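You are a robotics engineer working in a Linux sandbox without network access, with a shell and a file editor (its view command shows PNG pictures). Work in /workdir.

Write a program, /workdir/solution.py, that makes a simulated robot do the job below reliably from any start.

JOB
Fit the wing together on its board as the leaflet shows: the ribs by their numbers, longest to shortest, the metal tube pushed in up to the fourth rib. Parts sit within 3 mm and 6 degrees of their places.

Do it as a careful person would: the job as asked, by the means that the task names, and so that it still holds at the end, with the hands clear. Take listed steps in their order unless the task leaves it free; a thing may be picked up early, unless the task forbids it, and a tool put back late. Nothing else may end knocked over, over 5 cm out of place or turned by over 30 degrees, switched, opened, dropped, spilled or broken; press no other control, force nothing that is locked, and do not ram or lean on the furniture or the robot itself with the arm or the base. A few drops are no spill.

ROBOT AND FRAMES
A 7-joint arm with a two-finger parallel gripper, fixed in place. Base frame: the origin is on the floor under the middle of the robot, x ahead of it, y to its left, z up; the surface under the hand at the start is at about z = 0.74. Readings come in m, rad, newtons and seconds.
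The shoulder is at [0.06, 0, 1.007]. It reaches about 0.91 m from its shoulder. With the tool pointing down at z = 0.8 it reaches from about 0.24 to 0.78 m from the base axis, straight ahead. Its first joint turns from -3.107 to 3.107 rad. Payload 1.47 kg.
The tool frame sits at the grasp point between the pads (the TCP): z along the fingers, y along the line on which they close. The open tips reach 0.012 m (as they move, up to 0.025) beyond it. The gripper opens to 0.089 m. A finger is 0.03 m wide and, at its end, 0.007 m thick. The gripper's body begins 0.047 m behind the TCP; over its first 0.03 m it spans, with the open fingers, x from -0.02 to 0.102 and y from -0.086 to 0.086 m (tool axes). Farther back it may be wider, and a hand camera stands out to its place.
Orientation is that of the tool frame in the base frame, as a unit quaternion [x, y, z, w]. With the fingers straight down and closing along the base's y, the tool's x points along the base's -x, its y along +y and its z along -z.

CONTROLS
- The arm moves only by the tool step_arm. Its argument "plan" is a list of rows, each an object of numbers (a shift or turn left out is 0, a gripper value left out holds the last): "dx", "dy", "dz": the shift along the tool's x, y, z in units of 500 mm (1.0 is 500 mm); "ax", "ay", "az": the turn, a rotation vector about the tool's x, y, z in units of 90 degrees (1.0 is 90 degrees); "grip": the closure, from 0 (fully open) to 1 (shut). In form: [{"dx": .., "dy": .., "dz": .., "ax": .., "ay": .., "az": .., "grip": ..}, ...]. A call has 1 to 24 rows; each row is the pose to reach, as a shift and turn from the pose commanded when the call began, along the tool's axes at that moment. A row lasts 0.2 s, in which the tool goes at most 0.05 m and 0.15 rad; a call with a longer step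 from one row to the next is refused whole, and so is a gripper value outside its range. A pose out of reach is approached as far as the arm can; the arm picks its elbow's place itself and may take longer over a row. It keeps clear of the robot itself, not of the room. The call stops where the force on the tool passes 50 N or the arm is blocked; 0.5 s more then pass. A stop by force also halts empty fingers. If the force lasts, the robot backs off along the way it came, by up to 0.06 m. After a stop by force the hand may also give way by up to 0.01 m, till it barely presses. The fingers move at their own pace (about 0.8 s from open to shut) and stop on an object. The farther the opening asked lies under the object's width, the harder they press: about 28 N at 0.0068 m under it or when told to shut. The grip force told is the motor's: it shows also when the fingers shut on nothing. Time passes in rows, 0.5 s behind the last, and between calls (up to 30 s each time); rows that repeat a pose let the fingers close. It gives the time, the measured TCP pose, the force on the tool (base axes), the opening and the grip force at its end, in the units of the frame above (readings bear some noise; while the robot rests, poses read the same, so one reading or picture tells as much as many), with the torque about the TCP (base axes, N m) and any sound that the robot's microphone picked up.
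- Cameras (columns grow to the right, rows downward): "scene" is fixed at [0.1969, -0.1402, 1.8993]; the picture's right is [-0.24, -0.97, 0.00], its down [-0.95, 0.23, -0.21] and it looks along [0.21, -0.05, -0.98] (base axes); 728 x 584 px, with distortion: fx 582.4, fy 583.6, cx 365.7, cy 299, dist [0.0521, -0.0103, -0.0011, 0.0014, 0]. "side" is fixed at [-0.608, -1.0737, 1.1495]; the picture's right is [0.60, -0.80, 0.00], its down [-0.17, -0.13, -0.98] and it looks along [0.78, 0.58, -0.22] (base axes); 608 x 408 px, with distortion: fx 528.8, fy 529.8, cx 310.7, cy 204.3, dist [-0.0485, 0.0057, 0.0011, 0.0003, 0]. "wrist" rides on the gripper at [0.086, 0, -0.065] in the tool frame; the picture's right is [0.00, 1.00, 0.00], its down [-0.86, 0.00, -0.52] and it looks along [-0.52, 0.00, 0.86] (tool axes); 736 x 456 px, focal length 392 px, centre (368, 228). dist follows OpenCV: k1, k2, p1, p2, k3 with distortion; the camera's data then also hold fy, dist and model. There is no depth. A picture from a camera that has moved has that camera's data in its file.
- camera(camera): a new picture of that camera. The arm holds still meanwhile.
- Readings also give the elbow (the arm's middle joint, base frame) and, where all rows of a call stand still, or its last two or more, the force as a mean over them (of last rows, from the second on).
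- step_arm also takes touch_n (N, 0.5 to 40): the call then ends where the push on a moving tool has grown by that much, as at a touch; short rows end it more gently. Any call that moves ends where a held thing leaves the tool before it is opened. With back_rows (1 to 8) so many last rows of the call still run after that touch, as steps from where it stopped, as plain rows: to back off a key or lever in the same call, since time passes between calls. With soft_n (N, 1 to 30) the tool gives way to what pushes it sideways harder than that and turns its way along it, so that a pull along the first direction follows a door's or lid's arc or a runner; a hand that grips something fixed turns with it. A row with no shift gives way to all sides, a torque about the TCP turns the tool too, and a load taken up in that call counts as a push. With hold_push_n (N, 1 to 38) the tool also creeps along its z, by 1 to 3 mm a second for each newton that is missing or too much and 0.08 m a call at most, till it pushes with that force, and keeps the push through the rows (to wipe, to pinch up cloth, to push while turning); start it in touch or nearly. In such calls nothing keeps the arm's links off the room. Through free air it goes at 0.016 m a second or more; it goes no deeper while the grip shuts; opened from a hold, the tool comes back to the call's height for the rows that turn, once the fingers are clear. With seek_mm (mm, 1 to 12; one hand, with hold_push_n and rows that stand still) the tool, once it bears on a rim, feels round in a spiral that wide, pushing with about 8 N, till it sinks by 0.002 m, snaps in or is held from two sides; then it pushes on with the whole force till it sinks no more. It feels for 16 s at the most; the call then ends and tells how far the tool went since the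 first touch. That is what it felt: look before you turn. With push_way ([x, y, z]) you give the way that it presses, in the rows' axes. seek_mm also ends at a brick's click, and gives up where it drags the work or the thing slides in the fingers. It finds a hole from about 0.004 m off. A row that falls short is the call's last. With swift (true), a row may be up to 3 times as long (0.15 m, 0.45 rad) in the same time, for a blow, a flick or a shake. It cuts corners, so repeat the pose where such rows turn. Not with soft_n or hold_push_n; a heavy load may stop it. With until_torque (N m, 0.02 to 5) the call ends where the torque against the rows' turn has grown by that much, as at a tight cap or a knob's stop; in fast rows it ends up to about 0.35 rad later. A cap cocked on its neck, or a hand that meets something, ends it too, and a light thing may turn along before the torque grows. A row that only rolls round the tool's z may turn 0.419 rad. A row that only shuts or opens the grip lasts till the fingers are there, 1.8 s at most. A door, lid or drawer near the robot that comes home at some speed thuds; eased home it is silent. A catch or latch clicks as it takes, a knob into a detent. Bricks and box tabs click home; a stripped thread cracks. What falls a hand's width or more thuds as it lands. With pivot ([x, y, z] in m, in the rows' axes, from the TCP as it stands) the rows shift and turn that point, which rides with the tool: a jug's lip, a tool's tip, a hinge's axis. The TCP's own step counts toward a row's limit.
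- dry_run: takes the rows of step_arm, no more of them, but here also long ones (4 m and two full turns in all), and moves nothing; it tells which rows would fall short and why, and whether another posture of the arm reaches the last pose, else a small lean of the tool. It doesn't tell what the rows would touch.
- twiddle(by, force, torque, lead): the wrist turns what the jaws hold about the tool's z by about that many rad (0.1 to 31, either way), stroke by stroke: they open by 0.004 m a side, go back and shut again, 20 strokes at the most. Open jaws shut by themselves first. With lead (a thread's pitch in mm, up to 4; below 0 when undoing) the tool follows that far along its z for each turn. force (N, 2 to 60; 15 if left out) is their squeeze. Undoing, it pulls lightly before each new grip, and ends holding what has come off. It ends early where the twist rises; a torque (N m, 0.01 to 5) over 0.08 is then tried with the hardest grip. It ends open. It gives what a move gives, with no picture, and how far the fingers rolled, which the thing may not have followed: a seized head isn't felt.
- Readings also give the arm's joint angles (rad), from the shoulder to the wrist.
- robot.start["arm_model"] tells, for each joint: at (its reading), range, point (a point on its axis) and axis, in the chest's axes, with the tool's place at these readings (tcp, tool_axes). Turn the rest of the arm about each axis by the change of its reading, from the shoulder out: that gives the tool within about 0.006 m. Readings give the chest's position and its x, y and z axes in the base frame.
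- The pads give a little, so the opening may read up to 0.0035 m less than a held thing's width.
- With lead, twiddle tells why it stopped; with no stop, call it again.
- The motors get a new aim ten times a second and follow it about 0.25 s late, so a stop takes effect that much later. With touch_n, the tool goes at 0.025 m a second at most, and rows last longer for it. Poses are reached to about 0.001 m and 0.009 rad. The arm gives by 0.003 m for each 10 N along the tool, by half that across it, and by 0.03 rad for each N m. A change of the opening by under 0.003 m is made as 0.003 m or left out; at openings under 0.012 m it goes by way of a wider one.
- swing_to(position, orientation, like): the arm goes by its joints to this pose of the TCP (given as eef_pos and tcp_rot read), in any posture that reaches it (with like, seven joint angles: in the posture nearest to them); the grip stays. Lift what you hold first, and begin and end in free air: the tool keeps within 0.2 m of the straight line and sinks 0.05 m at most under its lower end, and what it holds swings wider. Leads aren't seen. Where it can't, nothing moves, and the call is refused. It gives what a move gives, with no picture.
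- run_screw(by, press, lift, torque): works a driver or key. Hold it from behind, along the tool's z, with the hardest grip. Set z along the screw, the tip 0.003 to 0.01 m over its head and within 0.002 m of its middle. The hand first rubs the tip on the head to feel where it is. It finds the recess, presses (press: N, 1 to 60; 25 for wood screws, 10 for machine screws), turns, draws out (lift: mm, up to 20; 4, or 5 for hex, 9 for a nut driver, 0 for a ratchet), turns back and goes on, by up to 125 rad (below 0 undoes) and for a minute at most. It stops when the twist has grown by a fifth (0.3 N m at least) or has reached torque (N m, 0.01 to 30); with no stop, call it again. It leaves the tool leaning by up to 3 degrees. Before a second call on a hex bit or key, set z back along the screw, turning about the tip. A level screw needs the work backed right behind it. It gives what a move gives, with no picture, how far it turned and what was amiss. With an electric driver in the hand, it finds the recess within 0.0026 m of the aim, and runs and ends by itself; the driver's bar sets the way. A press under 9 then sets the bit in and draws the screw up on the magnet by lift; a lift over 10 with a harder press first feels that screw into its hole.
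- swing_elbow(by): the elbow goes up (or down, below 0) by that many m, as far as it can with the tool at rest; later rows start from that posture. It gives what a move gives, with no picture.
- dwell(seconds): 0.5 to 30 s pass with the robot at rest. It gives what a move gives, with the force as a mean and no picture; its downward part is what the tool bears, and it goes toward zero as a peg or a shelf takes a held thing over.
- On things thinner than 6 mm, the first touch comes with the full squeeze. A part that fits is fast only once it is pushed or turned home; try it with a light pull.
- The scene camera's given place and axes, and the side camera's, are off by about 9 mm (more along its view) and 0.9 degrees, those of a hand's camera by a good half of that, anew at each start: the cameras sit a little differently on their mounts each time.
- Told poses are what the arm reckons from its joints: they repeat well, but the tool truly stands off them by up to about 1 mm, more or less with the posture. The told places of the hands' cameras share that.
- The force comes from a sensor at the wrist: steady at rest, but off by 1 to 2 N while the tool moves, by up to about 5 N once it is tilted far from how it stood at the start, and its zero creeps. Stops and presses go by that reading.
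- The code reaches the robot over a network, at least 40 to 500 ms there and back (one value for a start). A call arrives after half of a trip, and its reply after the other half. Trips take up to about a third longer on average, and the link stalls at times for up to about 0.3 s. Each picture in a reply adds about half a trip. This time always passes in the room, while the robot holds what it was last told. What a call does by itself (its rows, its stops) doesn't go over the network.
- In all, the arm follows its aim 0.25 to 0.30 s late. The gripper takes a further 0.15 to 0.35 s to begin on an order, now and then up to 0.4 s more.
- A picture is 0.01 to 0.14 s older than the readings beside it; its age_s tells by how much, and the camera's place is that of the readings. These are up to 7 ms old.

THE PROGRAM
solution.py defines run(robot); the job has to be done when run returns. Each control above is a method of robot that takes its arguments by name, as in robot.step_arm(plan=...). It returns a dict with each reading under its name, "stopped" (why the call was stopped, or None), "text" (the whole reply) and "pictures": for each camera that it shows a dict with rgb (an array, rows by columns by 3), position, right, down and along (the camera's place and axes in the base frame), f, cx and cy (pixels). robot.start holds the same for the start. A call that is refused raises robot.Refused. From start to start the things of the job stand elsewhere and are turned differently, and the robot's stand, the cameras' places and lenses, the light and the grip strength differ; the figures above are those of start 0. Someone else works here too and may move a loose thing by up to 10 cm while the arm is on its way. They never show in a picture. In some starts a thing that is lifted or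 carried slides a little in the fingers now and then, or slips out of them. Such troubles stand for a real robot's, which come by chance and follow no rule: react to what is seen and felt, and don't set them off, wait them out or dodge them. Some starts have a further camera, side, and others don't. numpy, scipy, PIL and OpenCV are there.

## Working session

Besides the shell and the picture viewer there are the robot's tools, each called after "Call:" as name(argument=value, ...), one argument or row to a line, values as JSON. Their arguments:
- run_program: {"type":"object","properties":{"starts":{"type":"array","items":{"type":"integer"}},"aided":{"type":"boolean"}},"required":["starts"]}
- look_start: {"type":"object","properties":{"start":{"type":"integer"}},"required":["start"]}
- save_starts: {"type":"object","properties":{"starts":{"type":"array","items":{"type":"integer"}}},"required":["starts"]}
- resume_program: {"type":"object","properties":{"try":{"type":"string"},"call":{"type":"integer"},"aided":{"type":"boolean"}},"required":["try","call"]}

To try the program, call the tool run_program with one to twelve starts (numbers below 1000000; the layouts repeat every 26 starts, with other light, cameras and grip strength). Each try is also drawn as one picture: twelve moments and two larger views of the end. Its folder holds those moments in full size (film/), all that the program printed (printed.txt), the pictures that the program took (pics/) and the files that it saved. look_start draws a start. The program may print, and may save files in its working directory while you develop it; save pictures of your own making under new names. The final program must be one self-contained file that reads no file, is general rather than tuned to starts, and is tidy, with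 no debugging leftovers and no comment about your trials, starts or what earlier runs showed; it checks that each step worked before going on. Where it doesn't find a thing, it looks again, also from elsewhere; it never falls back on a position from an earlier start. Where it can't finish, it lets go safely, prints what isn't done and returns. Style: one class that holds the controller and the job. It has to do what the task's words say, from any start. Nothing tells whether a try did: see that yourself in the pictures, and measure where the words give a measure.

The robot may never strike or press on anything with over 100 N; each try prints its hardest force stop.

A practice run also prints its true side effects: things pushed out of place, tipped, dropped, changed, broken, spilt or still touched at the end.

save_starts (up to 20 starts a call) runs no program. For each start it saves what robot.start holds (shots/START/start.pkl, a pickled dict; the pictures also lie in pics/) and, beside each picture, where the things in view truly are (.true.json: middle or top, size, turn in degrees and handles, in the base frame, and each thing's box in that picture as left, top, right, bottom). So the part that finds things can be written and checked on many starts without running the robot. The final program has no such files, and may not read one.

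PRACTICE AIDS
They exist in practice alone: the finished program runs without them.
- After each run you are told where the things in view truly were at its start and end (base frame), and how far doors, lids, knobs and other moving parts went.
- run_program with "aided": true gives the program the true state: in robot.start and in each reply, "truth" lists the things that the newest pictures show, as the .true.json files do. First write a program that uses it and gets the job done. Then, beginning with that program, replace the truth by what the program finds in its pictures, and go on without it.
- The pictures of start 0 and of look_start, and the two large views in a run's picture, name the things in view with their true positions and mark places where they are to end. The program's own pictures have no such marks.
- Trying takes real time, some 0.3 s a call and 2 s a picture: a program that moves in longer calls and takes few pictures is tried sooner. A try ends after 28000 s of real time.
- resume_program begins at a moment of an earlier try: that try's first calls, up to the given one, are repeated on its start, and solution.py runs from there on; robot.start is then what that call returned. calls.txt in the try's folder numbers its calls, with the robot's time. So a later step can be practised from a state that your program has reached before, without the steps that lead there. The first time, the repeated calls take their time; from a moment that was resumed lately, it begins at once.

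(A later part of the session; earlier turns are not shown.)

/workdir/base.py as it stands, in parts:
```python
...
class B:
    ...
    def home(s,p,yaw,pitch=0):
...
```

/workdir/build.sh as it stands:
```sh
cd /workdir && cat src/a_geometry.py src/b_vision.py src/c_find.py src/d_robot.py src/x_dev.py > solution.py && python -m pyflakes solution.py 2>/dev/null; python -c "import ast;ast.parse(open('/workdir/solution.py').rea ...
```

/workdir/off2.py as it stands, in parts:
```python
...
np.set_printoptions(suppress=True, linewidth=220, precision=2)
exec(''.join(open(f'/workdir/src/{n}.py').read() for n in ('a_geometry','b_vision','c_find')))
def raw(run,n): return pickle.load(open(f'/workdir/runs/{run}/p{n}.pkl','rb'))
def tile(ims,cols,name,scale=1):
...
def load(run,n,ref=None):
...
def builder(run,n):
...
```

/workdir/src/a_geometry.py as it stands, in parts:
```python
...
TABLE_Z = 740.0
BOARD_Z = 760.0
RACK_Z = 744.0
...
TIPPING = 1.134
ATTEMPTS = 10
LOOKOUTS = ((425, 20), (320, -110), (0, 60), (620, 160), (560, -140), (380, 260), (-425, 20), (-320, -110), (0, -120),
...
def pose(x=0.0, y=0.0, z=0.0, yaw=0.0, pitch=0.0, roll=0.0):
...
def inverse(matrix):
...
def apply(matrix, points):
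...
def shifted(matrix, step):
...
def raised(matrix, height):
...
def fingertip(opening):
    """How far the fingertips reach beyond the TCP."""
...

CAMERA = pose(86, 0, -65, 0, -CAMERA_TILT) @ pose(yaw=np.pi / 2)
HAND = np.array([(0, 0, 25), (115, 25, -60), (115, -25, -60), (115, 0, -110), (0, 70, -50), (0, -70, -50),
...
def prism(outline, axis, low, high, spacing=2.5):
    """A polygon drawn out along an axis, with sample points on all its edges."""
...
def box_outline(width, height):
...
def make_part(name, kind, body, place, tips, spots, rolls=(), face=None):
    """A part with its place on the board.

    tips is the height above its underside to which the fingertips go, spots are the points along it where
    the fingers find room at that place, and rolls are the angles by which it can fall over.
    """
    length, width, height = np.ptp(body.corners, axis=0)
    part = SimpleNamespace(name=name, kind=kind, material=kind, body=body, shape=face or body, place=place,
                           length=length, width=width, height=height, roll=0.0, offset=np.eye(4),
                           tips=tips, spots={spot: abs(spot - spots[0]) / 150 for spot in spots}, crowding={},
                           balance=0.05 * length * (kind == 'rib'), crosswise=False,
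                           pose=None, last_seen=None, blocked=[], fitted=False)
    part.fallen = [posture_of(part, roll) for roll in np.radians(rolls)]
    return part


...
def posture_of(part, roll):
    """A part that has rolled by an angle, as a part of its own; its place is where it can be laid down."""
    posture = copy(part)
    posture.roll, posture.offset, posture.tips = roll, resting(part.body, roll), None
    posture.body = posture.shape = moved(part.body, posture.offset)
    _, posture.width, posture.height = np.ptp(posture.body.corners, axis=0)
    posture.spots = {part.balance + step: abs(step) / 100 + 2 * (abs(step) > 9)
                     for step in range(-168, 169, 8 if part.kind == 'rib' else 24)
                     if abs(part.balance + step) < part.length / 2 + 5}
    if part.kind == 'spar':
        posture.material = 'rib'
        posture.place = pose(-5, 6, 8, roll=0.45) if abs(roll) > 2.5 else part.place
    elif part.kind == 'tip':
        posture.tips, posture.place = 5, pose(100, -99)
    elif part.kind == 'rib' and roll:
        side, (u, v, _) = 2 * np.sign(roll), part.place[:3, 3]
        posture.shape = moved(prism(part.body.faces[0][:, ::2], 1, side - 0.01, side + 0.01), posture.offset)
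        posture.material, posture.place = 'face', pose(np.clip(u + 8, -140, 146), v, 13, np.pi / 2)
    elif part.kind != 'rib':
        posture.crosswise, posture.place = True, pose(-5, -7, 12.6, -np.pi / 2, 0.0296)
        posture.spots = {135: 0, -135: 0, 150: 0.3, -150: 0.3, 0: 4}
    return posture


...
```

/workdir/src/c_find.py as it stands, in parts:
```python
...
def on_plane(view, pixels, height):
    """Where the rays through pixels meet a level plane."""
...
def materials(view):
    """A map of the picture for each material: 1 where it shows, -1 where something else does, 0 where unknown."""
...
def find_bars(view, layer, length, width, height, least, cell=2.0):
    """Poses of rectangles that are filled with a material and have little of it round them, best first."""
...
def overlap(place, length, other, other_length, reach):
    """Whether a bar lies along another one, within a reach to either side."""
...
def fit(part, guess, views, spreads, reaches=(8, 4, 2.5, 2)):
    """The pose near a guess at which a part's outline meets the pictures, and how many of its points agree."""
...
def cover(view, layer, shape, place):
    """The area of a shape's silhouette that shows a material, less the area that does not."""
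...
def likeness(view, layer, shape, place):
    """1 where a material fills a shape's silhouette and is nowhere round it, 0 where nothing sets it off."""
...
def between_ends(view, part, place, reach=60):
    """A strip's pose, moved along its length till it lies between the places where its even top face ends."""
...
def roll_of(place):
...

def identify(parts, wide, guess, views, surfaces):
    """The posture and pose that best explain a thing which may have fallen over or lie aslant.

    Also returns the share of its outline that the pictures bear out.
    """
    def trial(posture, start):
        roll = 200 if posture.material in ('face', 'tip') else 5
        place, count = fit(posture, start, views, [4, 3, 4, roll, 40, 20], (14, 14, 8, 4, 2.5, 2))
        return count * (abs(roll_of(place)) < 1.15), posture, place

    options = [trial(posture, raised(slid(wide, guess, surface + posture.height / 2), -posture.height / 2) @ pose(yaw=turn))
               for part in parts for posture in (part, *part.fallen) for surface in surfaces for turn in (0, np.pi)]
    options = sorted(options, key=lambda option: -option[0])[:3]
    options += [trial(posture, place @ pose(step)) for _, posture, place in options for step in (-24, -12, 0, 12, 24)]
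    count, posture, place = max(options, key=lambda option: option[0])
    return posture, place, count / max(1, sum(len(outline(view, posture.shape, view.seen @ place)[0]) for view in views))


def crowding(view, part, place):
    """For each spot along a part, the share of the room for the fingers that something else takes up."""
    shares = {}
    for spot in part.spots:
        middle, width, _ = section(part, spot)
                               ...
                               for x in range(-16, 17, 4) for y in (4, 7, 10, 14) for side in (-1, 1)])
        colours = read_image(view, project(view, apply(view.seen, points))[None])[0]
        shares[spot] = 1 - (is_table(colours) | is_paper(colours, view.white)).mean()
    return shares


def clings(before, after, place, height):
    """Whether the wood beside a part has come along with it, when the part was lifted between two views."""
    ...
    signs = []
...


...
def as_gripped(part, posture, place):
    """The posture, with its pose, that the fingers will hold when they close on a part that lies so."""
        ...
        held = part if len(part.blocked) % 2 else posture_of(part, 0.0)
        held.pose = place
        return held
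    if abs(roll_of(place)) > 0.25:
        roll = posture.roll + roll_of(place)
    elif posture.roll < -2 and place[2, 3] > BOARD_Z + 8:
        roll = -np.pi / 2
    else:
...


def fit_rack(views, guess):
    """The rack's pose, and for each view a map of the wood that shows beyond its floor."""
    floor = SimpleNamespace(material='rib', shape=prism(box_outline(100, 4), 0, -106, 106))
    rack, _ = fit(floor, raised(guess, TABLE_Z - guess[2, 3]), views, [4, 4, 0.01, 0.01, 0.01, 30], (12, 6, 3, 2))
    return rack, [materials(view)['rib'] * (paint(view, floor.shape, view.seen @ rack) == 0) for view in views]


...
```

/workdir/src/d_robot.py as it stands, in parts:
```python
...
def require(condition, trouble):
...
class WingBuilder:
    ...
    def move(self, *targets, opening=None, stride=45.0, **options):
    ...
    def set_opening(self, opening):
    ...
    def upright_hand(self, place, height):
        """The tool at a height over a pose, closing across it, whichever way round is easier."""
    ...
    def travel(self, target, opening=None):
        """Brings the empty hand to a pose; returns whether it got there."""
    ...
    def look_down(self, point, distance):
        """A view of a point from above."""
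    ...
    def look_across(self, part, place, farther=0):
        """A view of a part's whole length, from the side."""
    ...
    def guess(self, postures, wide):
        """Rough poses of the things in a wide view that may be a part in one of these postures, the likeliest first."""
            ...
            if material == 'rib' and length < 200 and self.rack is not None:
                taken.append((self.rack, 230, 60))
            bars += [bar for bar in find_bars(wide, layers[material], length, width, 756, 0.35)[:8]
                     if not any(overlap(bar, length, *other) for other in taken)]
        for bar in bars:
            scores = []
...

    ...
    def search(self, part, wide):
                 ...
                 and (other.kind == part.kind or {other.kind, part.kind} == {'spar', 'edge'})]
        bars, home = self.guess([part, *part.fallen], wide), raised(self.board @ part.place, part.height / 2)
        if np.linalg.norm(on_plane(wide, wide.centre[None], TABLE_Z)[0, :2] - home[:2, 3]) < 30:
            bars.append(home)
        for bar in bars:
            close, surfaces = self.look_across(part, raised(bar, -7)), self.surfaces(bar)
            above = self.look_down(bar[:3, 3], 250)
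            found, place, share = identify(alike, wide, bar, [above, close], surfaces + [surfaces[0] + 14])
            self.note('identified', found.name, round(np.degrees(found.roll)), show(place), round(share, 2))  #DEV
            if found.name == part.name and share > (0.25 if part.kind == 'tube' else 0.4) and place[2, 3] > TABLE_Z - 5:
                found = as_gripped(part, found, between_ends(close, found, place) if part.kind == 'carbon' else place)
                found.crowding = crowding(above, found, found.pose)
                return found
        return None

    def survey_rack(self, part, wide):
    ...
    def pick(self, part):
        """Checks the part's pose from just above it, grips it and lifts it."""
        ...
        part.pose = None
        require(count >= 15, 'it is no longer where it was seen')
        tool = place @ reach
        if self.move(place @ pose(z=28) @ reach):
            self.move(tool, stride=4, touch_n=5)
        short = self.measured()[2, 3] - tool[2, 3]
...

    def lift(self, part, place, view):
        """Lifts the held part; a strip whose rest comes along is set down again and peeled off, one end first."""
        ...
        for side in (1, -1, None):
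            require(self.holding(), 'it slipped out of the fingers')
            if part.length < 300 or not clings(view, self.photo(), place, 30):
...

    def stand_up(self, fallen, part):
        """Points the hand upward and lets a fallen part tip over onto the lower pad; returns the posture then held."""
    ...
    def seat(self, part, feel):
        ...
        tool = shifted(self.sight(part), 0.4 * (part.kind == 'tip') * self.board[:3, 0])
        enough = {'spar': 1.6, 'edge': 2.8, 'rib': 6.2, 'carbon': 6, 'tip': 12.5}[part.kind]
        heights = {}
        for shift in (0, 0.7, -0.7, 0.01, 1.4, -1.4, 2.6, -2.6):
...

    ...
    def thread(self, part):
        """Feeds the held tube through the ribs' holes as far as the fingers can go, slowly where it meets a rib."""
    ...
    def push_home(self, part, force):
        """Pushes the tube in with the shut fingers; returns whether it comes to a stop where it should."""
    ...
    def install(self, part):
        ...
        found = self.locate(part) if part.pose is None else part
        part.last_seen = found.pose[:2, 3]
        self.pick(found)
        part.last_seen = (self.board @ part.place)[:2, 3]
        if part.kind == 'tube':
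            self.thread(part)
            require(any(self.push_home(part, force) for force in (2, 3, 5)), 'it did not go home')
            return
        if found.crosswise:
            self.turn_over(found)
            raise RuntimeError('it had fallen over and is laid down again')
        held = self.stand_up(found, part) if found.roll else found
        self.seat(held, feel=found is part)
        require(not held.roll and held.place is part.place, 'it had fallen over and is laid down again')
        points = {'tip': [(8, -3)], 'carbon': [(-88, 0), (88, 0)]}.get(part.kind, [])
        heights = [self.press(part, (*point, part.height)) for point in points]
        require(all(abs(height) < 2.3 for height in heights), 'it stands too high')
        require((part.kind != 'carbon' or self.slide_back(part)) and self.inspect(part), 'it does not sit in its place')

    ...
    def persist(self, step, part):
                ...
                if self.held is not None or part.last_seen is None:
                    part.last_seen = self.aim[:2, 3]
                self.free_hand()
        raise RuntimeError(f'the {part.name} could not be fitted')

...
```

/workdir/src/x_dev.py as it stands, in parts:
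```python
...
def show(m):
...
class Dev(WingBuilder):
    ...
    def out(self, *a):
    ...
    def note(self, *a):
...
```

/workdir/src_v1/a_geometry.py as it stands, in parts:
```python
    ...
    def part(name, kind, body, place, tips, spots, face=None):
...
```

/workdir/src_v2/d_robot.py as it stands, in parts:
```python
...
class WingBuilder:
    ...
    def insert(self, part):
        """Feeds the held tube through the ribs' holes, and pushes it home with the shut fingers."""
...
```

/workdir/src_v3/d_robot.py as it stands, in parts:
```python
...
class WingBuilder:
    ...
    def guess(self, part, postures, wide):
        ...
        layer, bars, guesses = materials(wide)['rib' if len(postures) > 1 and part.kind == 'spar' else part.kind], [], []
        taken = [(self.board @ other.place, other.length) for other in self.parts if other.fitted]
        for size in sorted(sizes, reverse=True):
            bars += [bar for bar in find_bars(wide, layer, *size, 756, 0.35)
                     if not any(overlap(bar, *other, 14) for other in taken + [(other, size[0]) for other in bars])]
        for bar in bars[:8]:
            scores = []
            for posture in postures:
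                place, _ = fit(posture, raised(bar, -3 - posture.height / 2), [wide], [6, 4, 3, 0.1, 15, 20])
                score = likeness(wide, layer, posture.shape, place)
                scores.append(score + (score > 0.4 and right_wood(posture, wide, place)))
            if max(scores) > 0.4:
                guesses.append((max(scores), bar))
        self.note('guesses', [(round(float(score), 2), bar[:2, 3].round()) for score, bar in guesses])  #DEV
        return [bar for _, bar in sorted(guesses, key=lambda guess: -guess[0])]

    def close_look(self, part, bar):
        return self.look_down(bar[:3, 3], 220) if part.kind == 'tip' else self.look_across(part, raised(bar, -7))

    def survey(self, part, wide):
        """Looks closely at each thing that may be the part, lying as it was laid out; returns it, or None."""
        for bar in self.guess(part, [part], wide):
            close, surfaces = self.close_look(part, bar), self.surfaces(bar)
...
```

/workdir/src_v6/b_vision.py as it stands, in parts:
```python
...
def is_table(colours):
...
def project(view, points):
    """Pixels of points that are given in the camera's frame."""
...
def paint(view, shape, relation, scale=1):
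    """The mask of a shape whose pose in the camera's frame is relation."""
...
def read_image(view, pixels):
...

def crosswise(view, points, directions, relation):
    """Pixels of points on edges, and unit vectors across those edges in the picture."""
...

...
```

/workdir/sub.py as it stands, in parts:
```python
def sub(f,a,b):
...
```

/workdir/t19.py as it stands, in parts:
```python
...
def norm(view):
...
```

View /workdir/v/a.png

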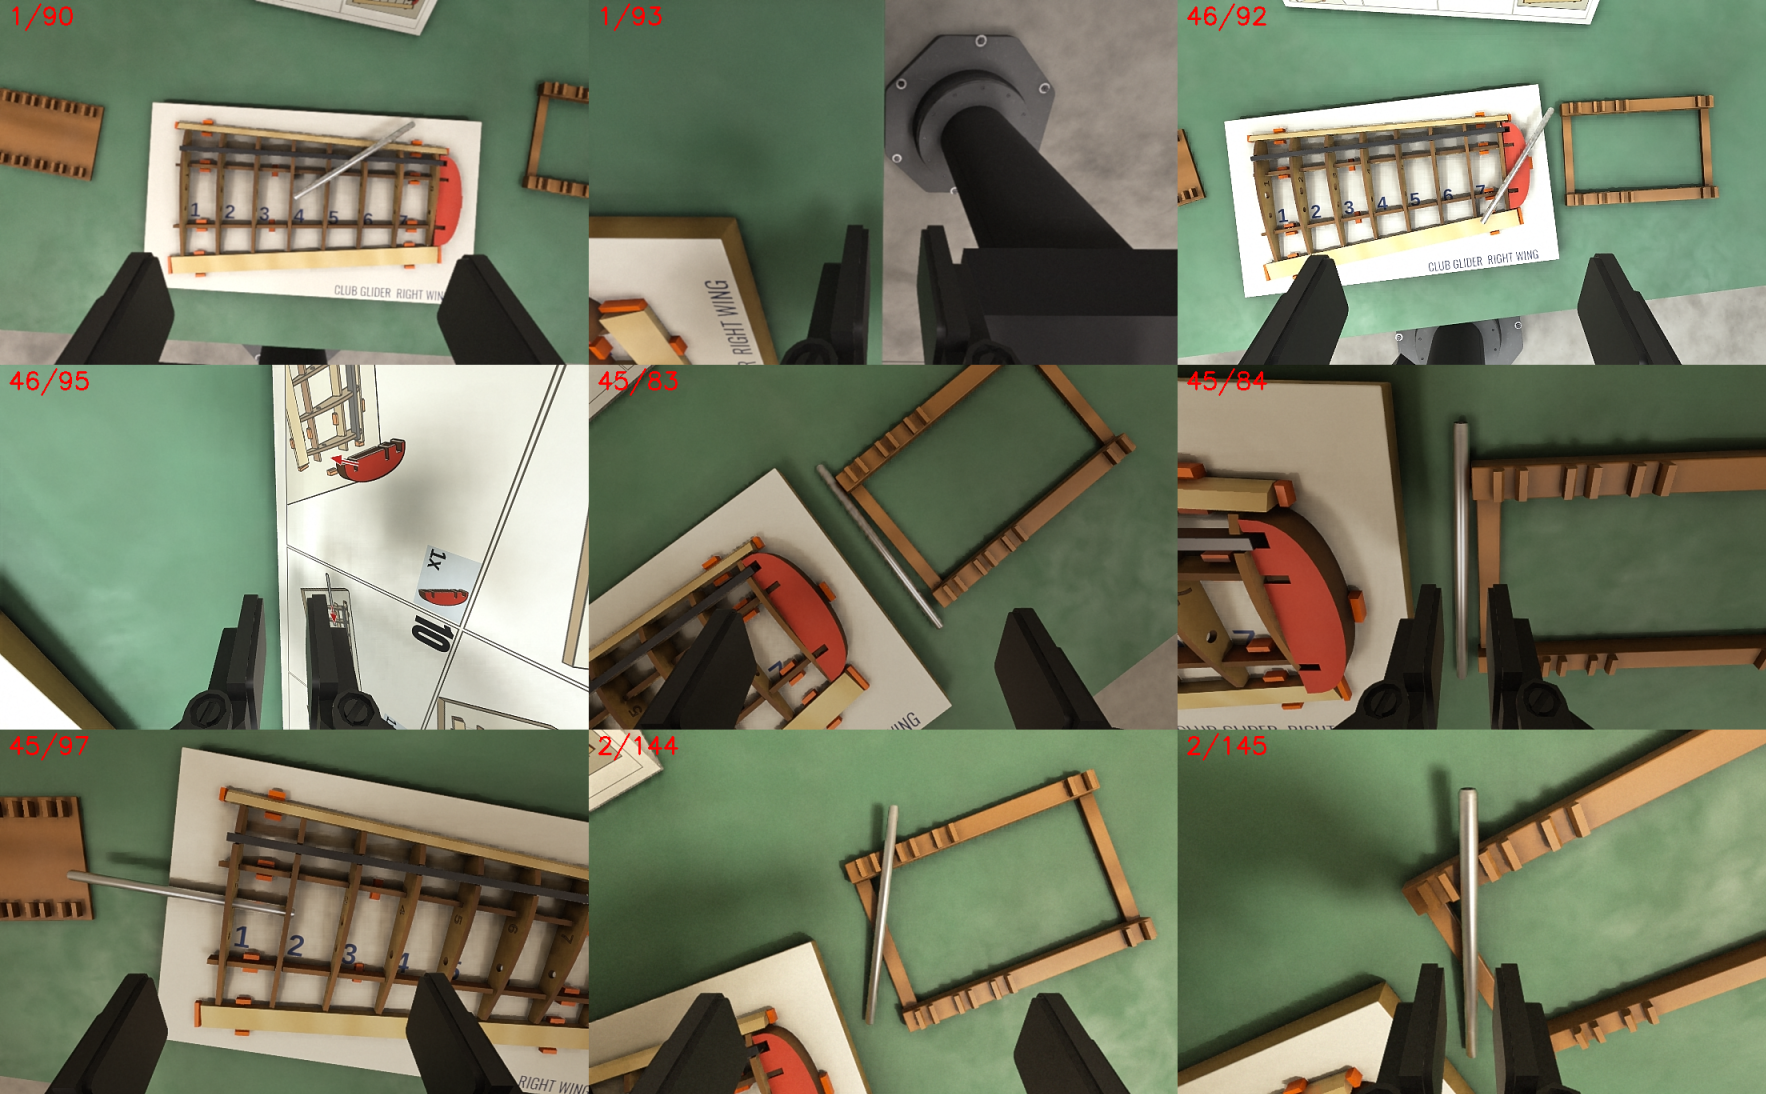

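```bash
cd /workdir && for d in runs/01[1278]_* runs/02[056]_* runs/030_*; do if [ -f $d/log.txt ]; then grep -H "TROUBLE.*slipped" $d/log.txt | sed 's/runs.//; s/.log.txt//; s/it slipped out of the fingers//; s/TROUBLE//' | tr '\n' ';' | sed 's/;0[0-9]*_start[0-9]*:/ /g'; fi; done | tr ';' '\n'; grep -l "leaves\|left the tool\|has left" runs/*/log.txt | wc -l;  grep -h "left" runs/030_start2/log.txt | cut -c1-330 | head -3
```

```text
012_start5:[80]  main spar 
012_start6:[76]  main spar 
017_start16:[378]  main spar 
017_start22:[73]  main spar  [325]  trailing edge 
017_start23:[396]  rib 4 
018_start10:[176]  leading edge  [717]  leading edge 
018_start22:[223]  trailing edge 
018_start23:[509]  rib 1 
018_start24:[234]  trailing edge 
018_start7:[114]  main spar  [254]  leading edge  [419]  rib 2 
020_start59:[597]  tip block 
020_start62:[484]  rib 5 
025_start31:[515]  rib 7 
025_start33:[440]  rib 4 
025_start35:[386]  rib 3  [518]  rib 6  [1168]  carbon spar 
026_start6:[565]  rib 7 
030_start2:[775]  rib 7  [837]  rib 7  [1389]  tube 
030_start43:[393]  rib 3 
030_start48:[275]  rib 1 
030_start49:[723]  rib 5 
18
   ~775.1 at [455.  305.9 816.5] h45 e[   8.2 -266.2  -10.1    0.6    1.7 -191.1] F[-0.5, -0.2, -0.8] M[0.04, -0.08, -0.02] o0.0 g23.3  stopped in row 8: the held thing left the tool; the commanded pose is now the measured one
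   ~1389.1 at [225.6 541.1 818.9] h-38 e[ 405.1   21.2    0.4    0.7    2.  -871.4] F[0.2, 0.1, -0.2] M[-0.01, 0.02, -0.02] o0.0 g22.7  stopped in row 11: the held thing left the tool; the commanded pose is now the measured one
```

```bash
cd /workdir && cp -r src src_v7 && cat sub.py t45.py t46.py && python -c "
from off2 import *
ims=[]
for run,n,box in [('030_start1',90,(330,110)),('030_start46',92,(330,100))]:
    im=np.array(raw(run,n)['picture']['rgb'])[box[1]:box[1]+200,box[0]:box[0]+220]; ims.append(cv2.resize(im,None,fx=3.5,fy=3.5,interpolation=cv2.INTER_CUBIC))
tile(ims,2,'a')"; grep -l "DROPPED tube" runs/*/log.txt
```

```text
def sub(f,a,b):
    f='/workdir/src/'+f+'.py'; s=open(f).read(); assert s.count(a)==1,(f,a,s.count(a)); open(f,'w').write(s.replace(a,b))
from off2 import *
for r in sorted(glob.glob('runs/0*_start*')):
    if r[5:8] not in ('018','025','026'): continue
    run=r[5:]; k=0
    for n in picno(run,'guesses'):
        v=load(run,n); d,p=builder(run,n)
        if p.kind not in ('rib','tip'): continue
        c=apply(inverse(v.B),on_plane(v,v.centre[None],740))[0]
        if abs(c[0])>200 or abs(c[1])>150: continue
        k+=1
        if k>3: break
        bars=d.guess([p,*p.fallen],v)
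        print(run,n,p.name,[(*apply(inverse(v.B),b[:3,3])[:2].round().astype(int).tolist(),round(np.degrees(heading_of(inverse(v.B)@b)))) for b in bars],flush=True)
from off2 import *
def draw(v,posture,place):
    im=v.rgb.copy()
    pts,px,nr=outline(v,posture.shape,v.seen@place)
    for q in px: cv2.circle(im,tuple(np.round(q).astype(int).tolist()),1,(255,0,0),-1)
    m=outline_marks(v,posture.shape,posture.material,v.seen@place,2)
    for q in m[1]: cv2.circle(im,tuple(np.round(q).astype(int).tolist()),1,(0,0,255),-1)
    return im
ims=[]
import sys
for run,w,c in eval(sys.argv[1]):
    wide,close,above=load(run,w),load(run,c),load(run,c+1); d,p=builder(run,w)
    bars=d.guess([p,*p.fallen],wide)
    if not bars: print(run,'no bars'); continue
    mid=on_plane(above,above.centre[None],756)[0]
    bar=min(bars,key=lambda b:np.linalg.norm(b[:3,3]-mid))
    alike=[o for o in d.parts if not o.fitted and o.pose is None and (o.kind==p.kind or {o.kind,p.kind}=={'spar','edge'})]
    s=d.surfaces(bar)
    f,place,share=identify(alike,wide,bar,[above,close],s+[s[0]+14])
    print(run,c,f.name,round(np.degrees(f.roll)),place[:3,3].round(1),np.degrees(Rotation.from_matrix(place[:3,:3]).as_euler('ZYX')).round(1),round(share,2),flush=True)
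    if len(ims)<4: ims+=[draw(close,f,place),draw(above,f,place)]
tile(ims,2,'a')
runs/026_start4/log.txt
runs/030_start1/log.txt
runs/030_start45/log.txt
runs/030_start46/log.txt
```

View /workdir/v/a.png

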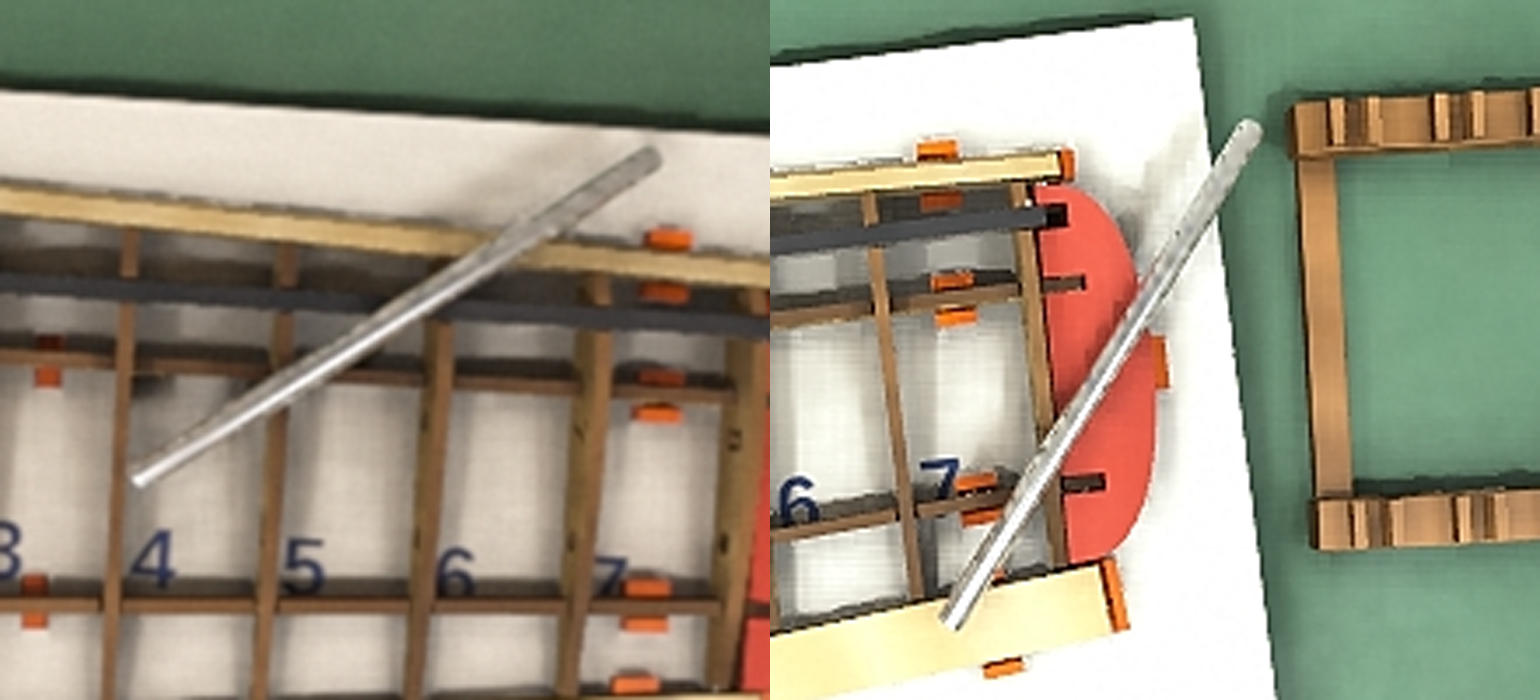

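```bash
cd /workdir && python - <<'E'
from sub import sub
# hints
sub('a_geometry',"pose=None, last_seen=None, blocked=[], fitted=False)","pose=None, hint=None, last_seen=None, blocked=[], open_side=0, fitted=False)")
sub('a_geometry',"""    elif part.kind == 'rib' and roll:
""","""    elif part.kind == 'tube':
        posture.place = pose(0, 152, TABLE_Z - BOARD_Z)
    elif part.kind == 'rib' and roll:
""")
sub('a_geometry',"ATTEMPTS = 10","ATTEMPTS = 14")
sub('c_find','''def identify(parts, wide, guess, views, surfaces):
    """The posture and pose that best explain a thing which may have fallen over or lie aslant.

    Also returns the share of its outline that the pictures bear out.
    """
    def trial(posture, start):
        roll = 200 if posture.material in ('face', 'tip') else 5
        place, count = fit(posture, start, views, [4, 3, 4, roll, 40, 20], (14, 14, 8, 4, 2.5, 2))
        return count * (abs(roll_of(place)) < 1.15), posture, place
''','''def identify(parts, wide, guess, views, surfaces, taken):
    """The posture and pose that best explain a thing which may have fallen over or lie aslant.

    Poses that coincide with a taken one are ruled out.  Also returns the share of the outline that the pictures bear out.
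    """
    def trial(posture, start):
        roll = 200 if posture.material in ('face', 'tip') else 5
        place, count = fit(posture, start, views, [4, 3, 4, roll, 40, 20], (14, 14, 8, 4, 2.5, 2))
        known = any(overlap(place, posture.length, other, length, 5) and place[2, 3] < other[2, 3] + 6.5
                    for other, length in taken)
        return count * (abs(roll_of(place)) < 1.15 and not known), posture, place
''')
sub('c_find','''def clings(''','''def open_side(view, part, place):
    """The side of a part, 1 or -1, on which there is much more bare table than on the other, or else 0."""
    points = np.array(list(product(np.linspace(-0.45, 0.45, 19) * part.length, part.width / 2 + np.array([5, 9, 13]), [0])))
    left, right = (is_table(colours_at(view, apply(place, points * (1, side, 1)))).mean() for side in (1, -1))
    return np.sign(left - right) * (abs(left - right) > 0.3)


def clings(''')
sub('c_find','''        colours = read_image(view, project(view, apply(view.seen, points))[None])[0]
''','''        colours = colours_at(view, points)
''')
sub('b_vision','''def crosswise(''','''def colours_at(view, points):
    return read_image(view, project(view, apply(view.seen, points))[None])[0]


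def crosswise(''')
sub('c_find','''        held.pose = place
        return held
''','''        held.pose = place
        return held
    if part.kind == 'tube':
        flat = abs(place[2, 0]) < 0.015 and place[2, 3] < RACK_Z - 1.5
        posture = part if flat and not part.blocked else posture_of(part, 0.0)
''')
sub('c_find','''def fit_rack(views, guess):
    """The rack's pose, and for each view a map of the wood that shows beyond its floor."""
    floor = SimpleNamespace(material='rib', shape=prism(box_outline(100, 4), 0, -106, 106))
    rack, _ = fit(floor, raised(guess, TABLE_Z - guess[2, 3]), views, [4, 4, 0.01, 0.01, 0.01, 30], (12, 6, 3, 2))
    return rack, [materials(view)['rib'] * (paint(view, floor.shape, view.seen @ rack) == 0) for view in views]
''','''RACK = SimpleNamespace(material='rib', shape=prism(box_outline(100, 4), 0, -106, 106))


def fit_rack(views, guess):
    """The rack's pose, and for each view a map of the wood that shows beyond its floor."""
    rack, _ = fit(RACK, raised(guess, TABLE_Z - guess[2, 3]), views, [4, 4, 0.01, 0.01, 0.01, 30], (12, 6, 3, 2))
    return rack, [materials(view)['rib'] * (paint(view, RACK.shape, view.seen @ rack) == 0) for view in views]


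def rack_moved(view, rack):
    """Whether the rack has slid so far that another rib may stand where one was seen."""
    wood = materials(view)['rib']
    print('rack', [round(cover(view, wood, RACK.shape, rack @ pose(shift))) for shift in (0, -26, 26)])  #DEV
    return np.argmax([cover(view, wood, RACK.shape, rack @ pose(shift)) for shift in (0, -26, 26)]) > 0
''')
sub('d_robot','''        bars, home = self.guess([part, *part.fallen], wide), raised(self.board @ part.place, part.height / 2)
        if np.linalg.norm(on_plane(wide, wide.centre[None], TABLE_Z)[0, :2] - home[:2, 3]) < 30:
            bars.append(home)
        for bar in bars:
            close, surfaces = self.look_across(part, raised(bar, -7)), self.surfaces(bar)
            above = self.look_down(bar[:3, 3], 250)
            found, place, share = identify(alike, wide, bar, [above, close], surfaces + [surfaces[0] + 14])
            self.note('identified', found.name, round(np.degrees(found.roll)), show(place), round(share, 2))  #DEV
            if found.name == part.name and share > (0.25 if part.kind == 'tube' else 0.4) and place[2, 3] > TABLE_Z - 5:
                found = as_gripped(part, found, between_ends(close, found, place) if part.kind == 'carbon' else place)
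                found.crowding = crowding(above, found, found.pose)
                return found
        return None
''','''        taken = [(self.board @ other.place, other.length) for other in self.parts if other.fitted]
        bars = self.guess([part, *part.fallen], wide)
        if part.hint is not None:
            bars.insert(0, raised(part.hint, part.height / 2))
            part.hint = None
        for bar in bars:
            close, surfaces = self.look_across(part, raised(bar, -7)), self.surfaces(bar)
            above = self.look_down(bar[:3, 3], 250)
            found, place, share = identify(alike, wide, bar, [above, close], surfaces + [surfaces[0] + 14], taken)
            if part.kind in ('carbon', 'tube'):
                place = between_ends(close, found, place)
            if part.kind == 'tube':
                share = 0.75 * likeness(above, materials(above)['tube'], part.shape, place)
            self.note('identified', found.name, round(np.degrees(found.roll)), show(place), round(share, 2))  #DEV
            if found.name == part.name and share > 0.4 and place[2, 3] > TABLE_Z - 5:
                found = as_gripped(part, found, place)
                found.crowding = crowding(above, found, found.pose)
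                part.hint, part.open_side = found.pose, open_side(above, found, found.pose)
                return found
        return None
''')
E
cat > t47.py <<'E'
from off2 import *
import sys
for run,w,c in [('030_start45',81,82),('030_start45',85,86),('030_start45',89,90),('030_start45',93,94),('030_start2',142,143),('030_start1',90,91),('030_start1',108,109),('030_start46',92,93)]:
    wide,close,above=load(run,w),load(run,c),load(run,c+1); d,p=builder(run,w)
    bars=d.guess([p,*p.fallen],wide)
    if not bars: print(run,'no bars'); continue
    mid=on_plane(above,above.centre[None],756)[0]
    bar=min(bars,key=lambda b:np.linalg.norm(b[:3,3]-mid))
    s=d.surfaces(bar)
    f,place,share=identify([p],wide,bar,[above,close],s+[s[0]+14],[])
    print(run,c,apply(inverse(d.board),place[:3,3]).round(),place[:3,3].round(1),np.degrees(Rotation.from_matrix(place[:3,:3]).as_euler('ZYX')).round(1),round(share,2),[between_ends(v,p,place)[:3,3].round(1) for v in (close,above)],[round(likeness(v,materials(v)['tube'],p.shape,between_ends(close,p,place)),2) for v in (close,above)],open_side(above,p,place),flush=True)
E
python t47.py
```

```text
030_start45 82 [241.  16. -18.] [ 441.  -291.4  741.3] [0.6 0.  0. ] 0.47 [array([ 441.2, -291.4,  741.3]), array([ 389.7, -292. ,  741.3])] [0.59, 0.66] 1.0
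030_start45 86 [241.  17. -19.] [ 441.4 -291.2  740.8] [0.6 0.2 0. ] 0.48 [array([ 441.7, -291.2,  740.8]), array([ 394.7, -291.7,  740.9])] [0.61, 0.66] 1.0
030_start45 90 [242.  16. -19.] [ 441.3 -292.   740.8] [-179.4   -0.1   -0. ] 0.48 [array([ 441.5, -292. ,  740.8]), array([ 382.8, -292.6,  740.9])] [0.62, 0.68] -1.0
030_start45 94 [242.   2. -19.] [ 427.1 -292.2  741.2] [ 0.6 -0.   0. ] 0.43 [array([ 441.6, -292.1,  741.2]), array([ 368.6, -292.8,  741.1])] [0.65, 0.68] 1.0
030_start2 143 [266. 116. -13.] [641.6 264.9 748. ] [17.4 -4.7  0. ] 0.44 [array([641.8, 265. , 748. ]), array([641.4, 264.9, 748. ])] [0.55, 0.76] 0.0
030_start1 91 [ 206. -199.  -23.] [ 226.1 -206.2  736.7] [89.9 -0.  -0. ] 0.39 [array([ 226.1, -225.5,  736.7]), array([ 226.2, -153.7,  736.7])] [0.0, 0.0] -1.0
030_start1 109 [-241.  290.  -18.] [715.5 240.2 741.6] [81.3 -0.1  0. ] 0.39 [array([709.6, 201.4, 741.6]), array([706.6, 181.9, 741.5])] [0.24, 0.24] 1.0
030_start46 93 [-33. 257. -17.] [529.6 576.4 743.1] [-55.2   0.1  -0. ] 0.52 [array([534.4, 569.6, 743.1]), array([563.8, 527.3, 743. ])] [0.2, 0.2] -1.0
```

```bash
cd /workdir && python - <<'E'
from sub import sub
sub('d_robot',"share = 0.75 * likeness(above","share = likeness(above")
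sub('c_find',"""                 tube=grey & (level > 0.35) & (view.board == 0))""","""                 tube=grey & (level > 0.35) & ((view.board == 0) | streaky))""")
sub('c_find',"""    masks = dict(rib=wood,""","""    streaky = cv2.morphologyEx(level, cv2.MORPH_GRADIENT, span[::4, ::4]) > 0.12
    masks = dict(rib=wood,""")
E
cat > t48.py <<'E'
from off2 import *
ims=[]
for run,w in [('030_start1',90),('030_start46',92),('030_start45',81),('030_start2',142)]:
    wide=load(run,w); d,p=builder(run,w); d.note=print
    L=materials(wide)['tube']
    bars=d.guess([p,*p.fallen],wide)
    im=wide.rgb.copy(); im[L>0]=(255,0,255)
    for b in find_bars(wide,L,170,6,756,0.35):
        px=project(wide,apply(wide.seen@b,[(-85,0,0),(85,0,0)])).astype(int); cv2.line(im,tuple(px[0].tolist()),tuple(px[1].tolist()),(0,255,255),1)
    ims.append(im)
tile(ims,2,'a')
E
python t48.py
```

```text
guesses [(1.76, array([477., -42.])), (1.44, array([ 234., -172.]))]
guesses [(1.62, array([499., 260.])), (1.65, array([512., 593.]))]
guesses [(1.75, array([ 443., -288.]))]
guesses [(1.74, array([644., 266.]))]
```

View /workdir/v/a.png

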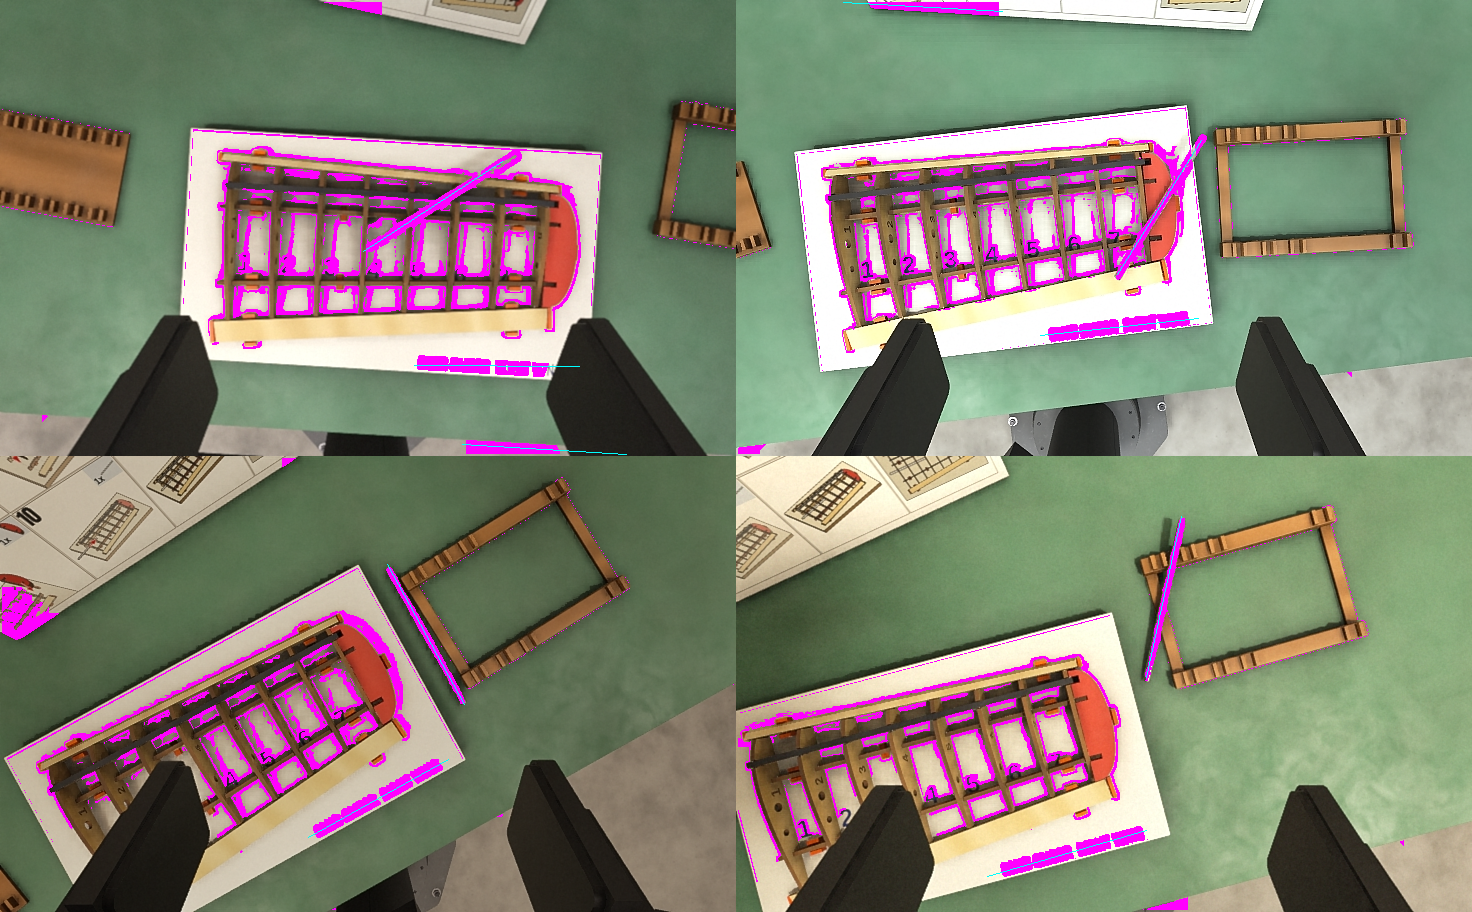

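```bash
cd /workdir && python - <<'E'
from off2 import *
v=load('030_start1',90); print(apply(inverse(v.B),on_plane(v,np.array([[418,362.],[548,370]]),760)))
from sub import sub
sub('d_robot','''                taken.append((self.rack, 230, 60))
''','''                taken.append((self.rack, 230, 60))
            if material == 'tube':
                taken.append((self.board @ TITLE, 150, 7))
''')
sub('a_geometry','''CAMERA = pose(86''','''TITLE = pose(115, -103)
CAMERA = pose(86''')
sub('d_robot','''        require(count >= 15, 'it is no longer where it was seen')
''','''        require(count >= 15, 'it is no longer where it was seen')
        if part.kind == 'rib' and part.hint is None and rack_moved(view, self.rack):
            raise RuntimeError('its rack has moved')
''')
sub('d_robot','''    def lift(self, part, place, view):''','''    def drag(self, part, side):
        """Draws a part on the table away from the thing that it lies against, with the shut fingers on its top."""
        top = part.pose @ pose(0, side * max(2, 9 - part.width / 2), part.height)
        tool = self.upright_hand(top, fingertip(0))
        require(self.travel(raised(tool, 25), 0), 'the hand did not get to it')
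        self.set_opening(0)
        if not self.move(raised(tool, -4), stride=1.5, touch_n=2):
            self.move(shifted(self.aim, 22 * side * top[:3, 1]), stride=2, hold_push_n=2)
        self.move(raised(self.aim, 45), stride=12)

    def lift(self, part, place, view):''')
sub('d_robot','''        part.last_seen = found.pose[:2, 3]
        self.pick(found)
        part.last_seen = (self.board @ part.place)[:2, 3]
        if part.kind == 'tube':
            self.thread(part)
            require(any(self.push_home(part, force) for force in (2, 3, 5)), 'it did not go home')
            return
        if found.crosswise:
''','''        part.last_seen = found.pose[:2, 3]
        if part.blocked and part.open_side and found.pose[2, 3] < RACK_Z - 1:
            self.drag(found, part.open_side)
            part.pose = None
            part.blocked.clear()
            raise RuntimeError('it lay against something and is drawn away')
        self.pick(found)
        part.blocked.clear()
        part.hint = self.board @ found.place
        part.last_seen = part.hint[:2, 3]
        if found is part and part.kind == 'tube':
            self.thread(part)
            require(any(self.push_home(part, force) for force in (2, 3, 5)), 'it did not go home')
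            return
        if found.crosswise:
''')
sub('d_robot','''        held = self.stand_up(found, part) if found.roll else found
''','''        held = self.stand_up(found, part) if found.roll else found
        part.hint = self.board @ held.place
''')
sub('d_robot','''        enough = {'spar': 1.6, 'edge': 2.8, 'rib': 6.2, 'carbon': 6, 'tip': 12.5}[part.kind]
''','''        enough = {'spar': 1.6, 'edge': 2.8, 'rib': 6.2, 'tip': 12.5}.get(part.kind, 6)
''')
sub('d_robot','''                    part.last_seen = self.aim[:2, 3]
''','''                    part.last_seen, part.hint = self.aim[:2, 3], None
''')
sub('d_robot','''                part.last_seen = (self.board @ part.place)[:2, 3]
                if part.kind == 'edge':''','''                part.hint = self.board @ part.place
                part.last_seen = part.hint[:2, 3]
                if part.kind == 'edge':''')
E
grep -n "hint" src/d_robot.py
```

```text
[[  35.41 -107.72    0.51]
 [ 168.41 -108.05    0.51]]
302:        if part.hint is not None:
303:            bars.insert(0, raised(part.hint, part.height / 2))
304:            part.hint = None
317:                part.hint, part.open_side = found.pose, open_side(above, found, found.pose)
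400:        if part.kind == 'rib' and part.hint is None and rack_moved(view, self.rack):
633:        part.hint = self.board @ found.place
634:        part.last_seen = part.hint[:2, 3]
643:        part.hint = self.board @ held.place
671:                    part.last_seen, part.hint = self.aim[:2, 3], None
686:                part.hint = self.board @ part.place
687:                part.last_seen = part.hint[:2, 3]
```

```bash
cd /workdir && python - <<'E'
from sub import sub
sub('a_geometry','TITLE = pose(115, -103)','TITLE = pose(102, -108)')
sub('d_robot','''        if part.kind == 'rib' and part.hint is None and rack_moved(view, self.rack):
            raise RuntimeError('its rack has moved')
''','''        if self.rack is not None and part.kind == 'rib' and overlap(place, part.length, self.rack, 212, 50):
            require(not rack_moved(view, self.rack), 'its rack has moved')
''')
sub('d_robot','''stride=2, hold_push_n=2)
        self.move(raised(self.aim, 45), stride=12)
''','''stride=2, hold_push_n=2)
        self.move(raised(self.aim, 50), stride=12)
''')
sub('d_robot','''        """Lifts the held part; a strip whose rest comes along is set down again and peeled off, one end first."""
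''','''        """Lifts the held part.

        A tube that is in the ribs is first drawn out; a strip whose rest comes along is peeled off, one end first.
        """
        along, across, up = apply(inverse(self.board @ self.parts[-1].place), place[:3, 3])
        if part.kind == 'tube' and along > -140 and np.hypot(across, up) < 7:
            self.move(shifted(self.aim, -(140 + along) * self.board[:3, 0]), stride=3)
''')
E
sh build.sh; for s in 1 46 48 41 49; do grep -n "DROPPED" runs/030_start$s/log.txt | tail -1; done; grep -n -B2 -A6 " 81[0-2]\.[0-9]" runs/030_start1/calls.txt | cut -c1-120 | head -20; tail -3 runs/030_start1/calls.txt | cut -c1-150
```

```text
634:[810] DROPPED tube 0.65
665:[820] DROPPED tube 0.45
300:[373] DROPPED rib 3 0.72
308:[437] DROPPED rib 3 0.39
318:[379] DROPPED rib 5 0.73
552-552 807.3 s step_arm
553-553 808.6 s step_arm
554:554 810.1 s step_arm
555:555 811.3 s step_arm
556:556 812.8 s step_arm
557-557 816.0 s step_arm
558-558 817.0 s swing_to
559-559 817.9 s step_arm
560-560 819.0 s dwell
561-561 819.1 s camera
562-562 822.2 s step_arm
1009 1489.7 s dwell
1010 1489.9 s camera
1011 1490.5 s camera
```

```bash
cd /workdir && python - <<'E'
from sub import sub
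sub('x_dev','''        if part.name in self.drops:
            share = self.drops.pop(part.name)
''','''        if self.drops.get(part.name) and part in self.parts:
            share = self.drops[part.name].pop()
''')
sub('x_dev','''if self.drops.get(part.name) and part in self.parts:''','''if self.drops.get(part.name) and any(part is p for p in self.parts):''')
sub('x_dev','''            d.drops = {name: round(float(rng.uniform(0.05, 0.95)), 2) for name in DROPS(rng)}
''','''            d.drops = {}
            for name in DROPS(rng):
                d.drops.setdefault(str(name), []).append(round(float(rng.uniform(0.05, 0.95)), 2))
''')
E
sh build.sh; cat >> solution.py <<'E'
LIMIT = 22
DROPS = lambda rng: ['tube', 'tube', 'tip block'] if rng.random() < 0.55 else [f'rib {i}' for i in rng.choice(8, 3, replace=False) + 1]
E
```

```text
(no output)
```

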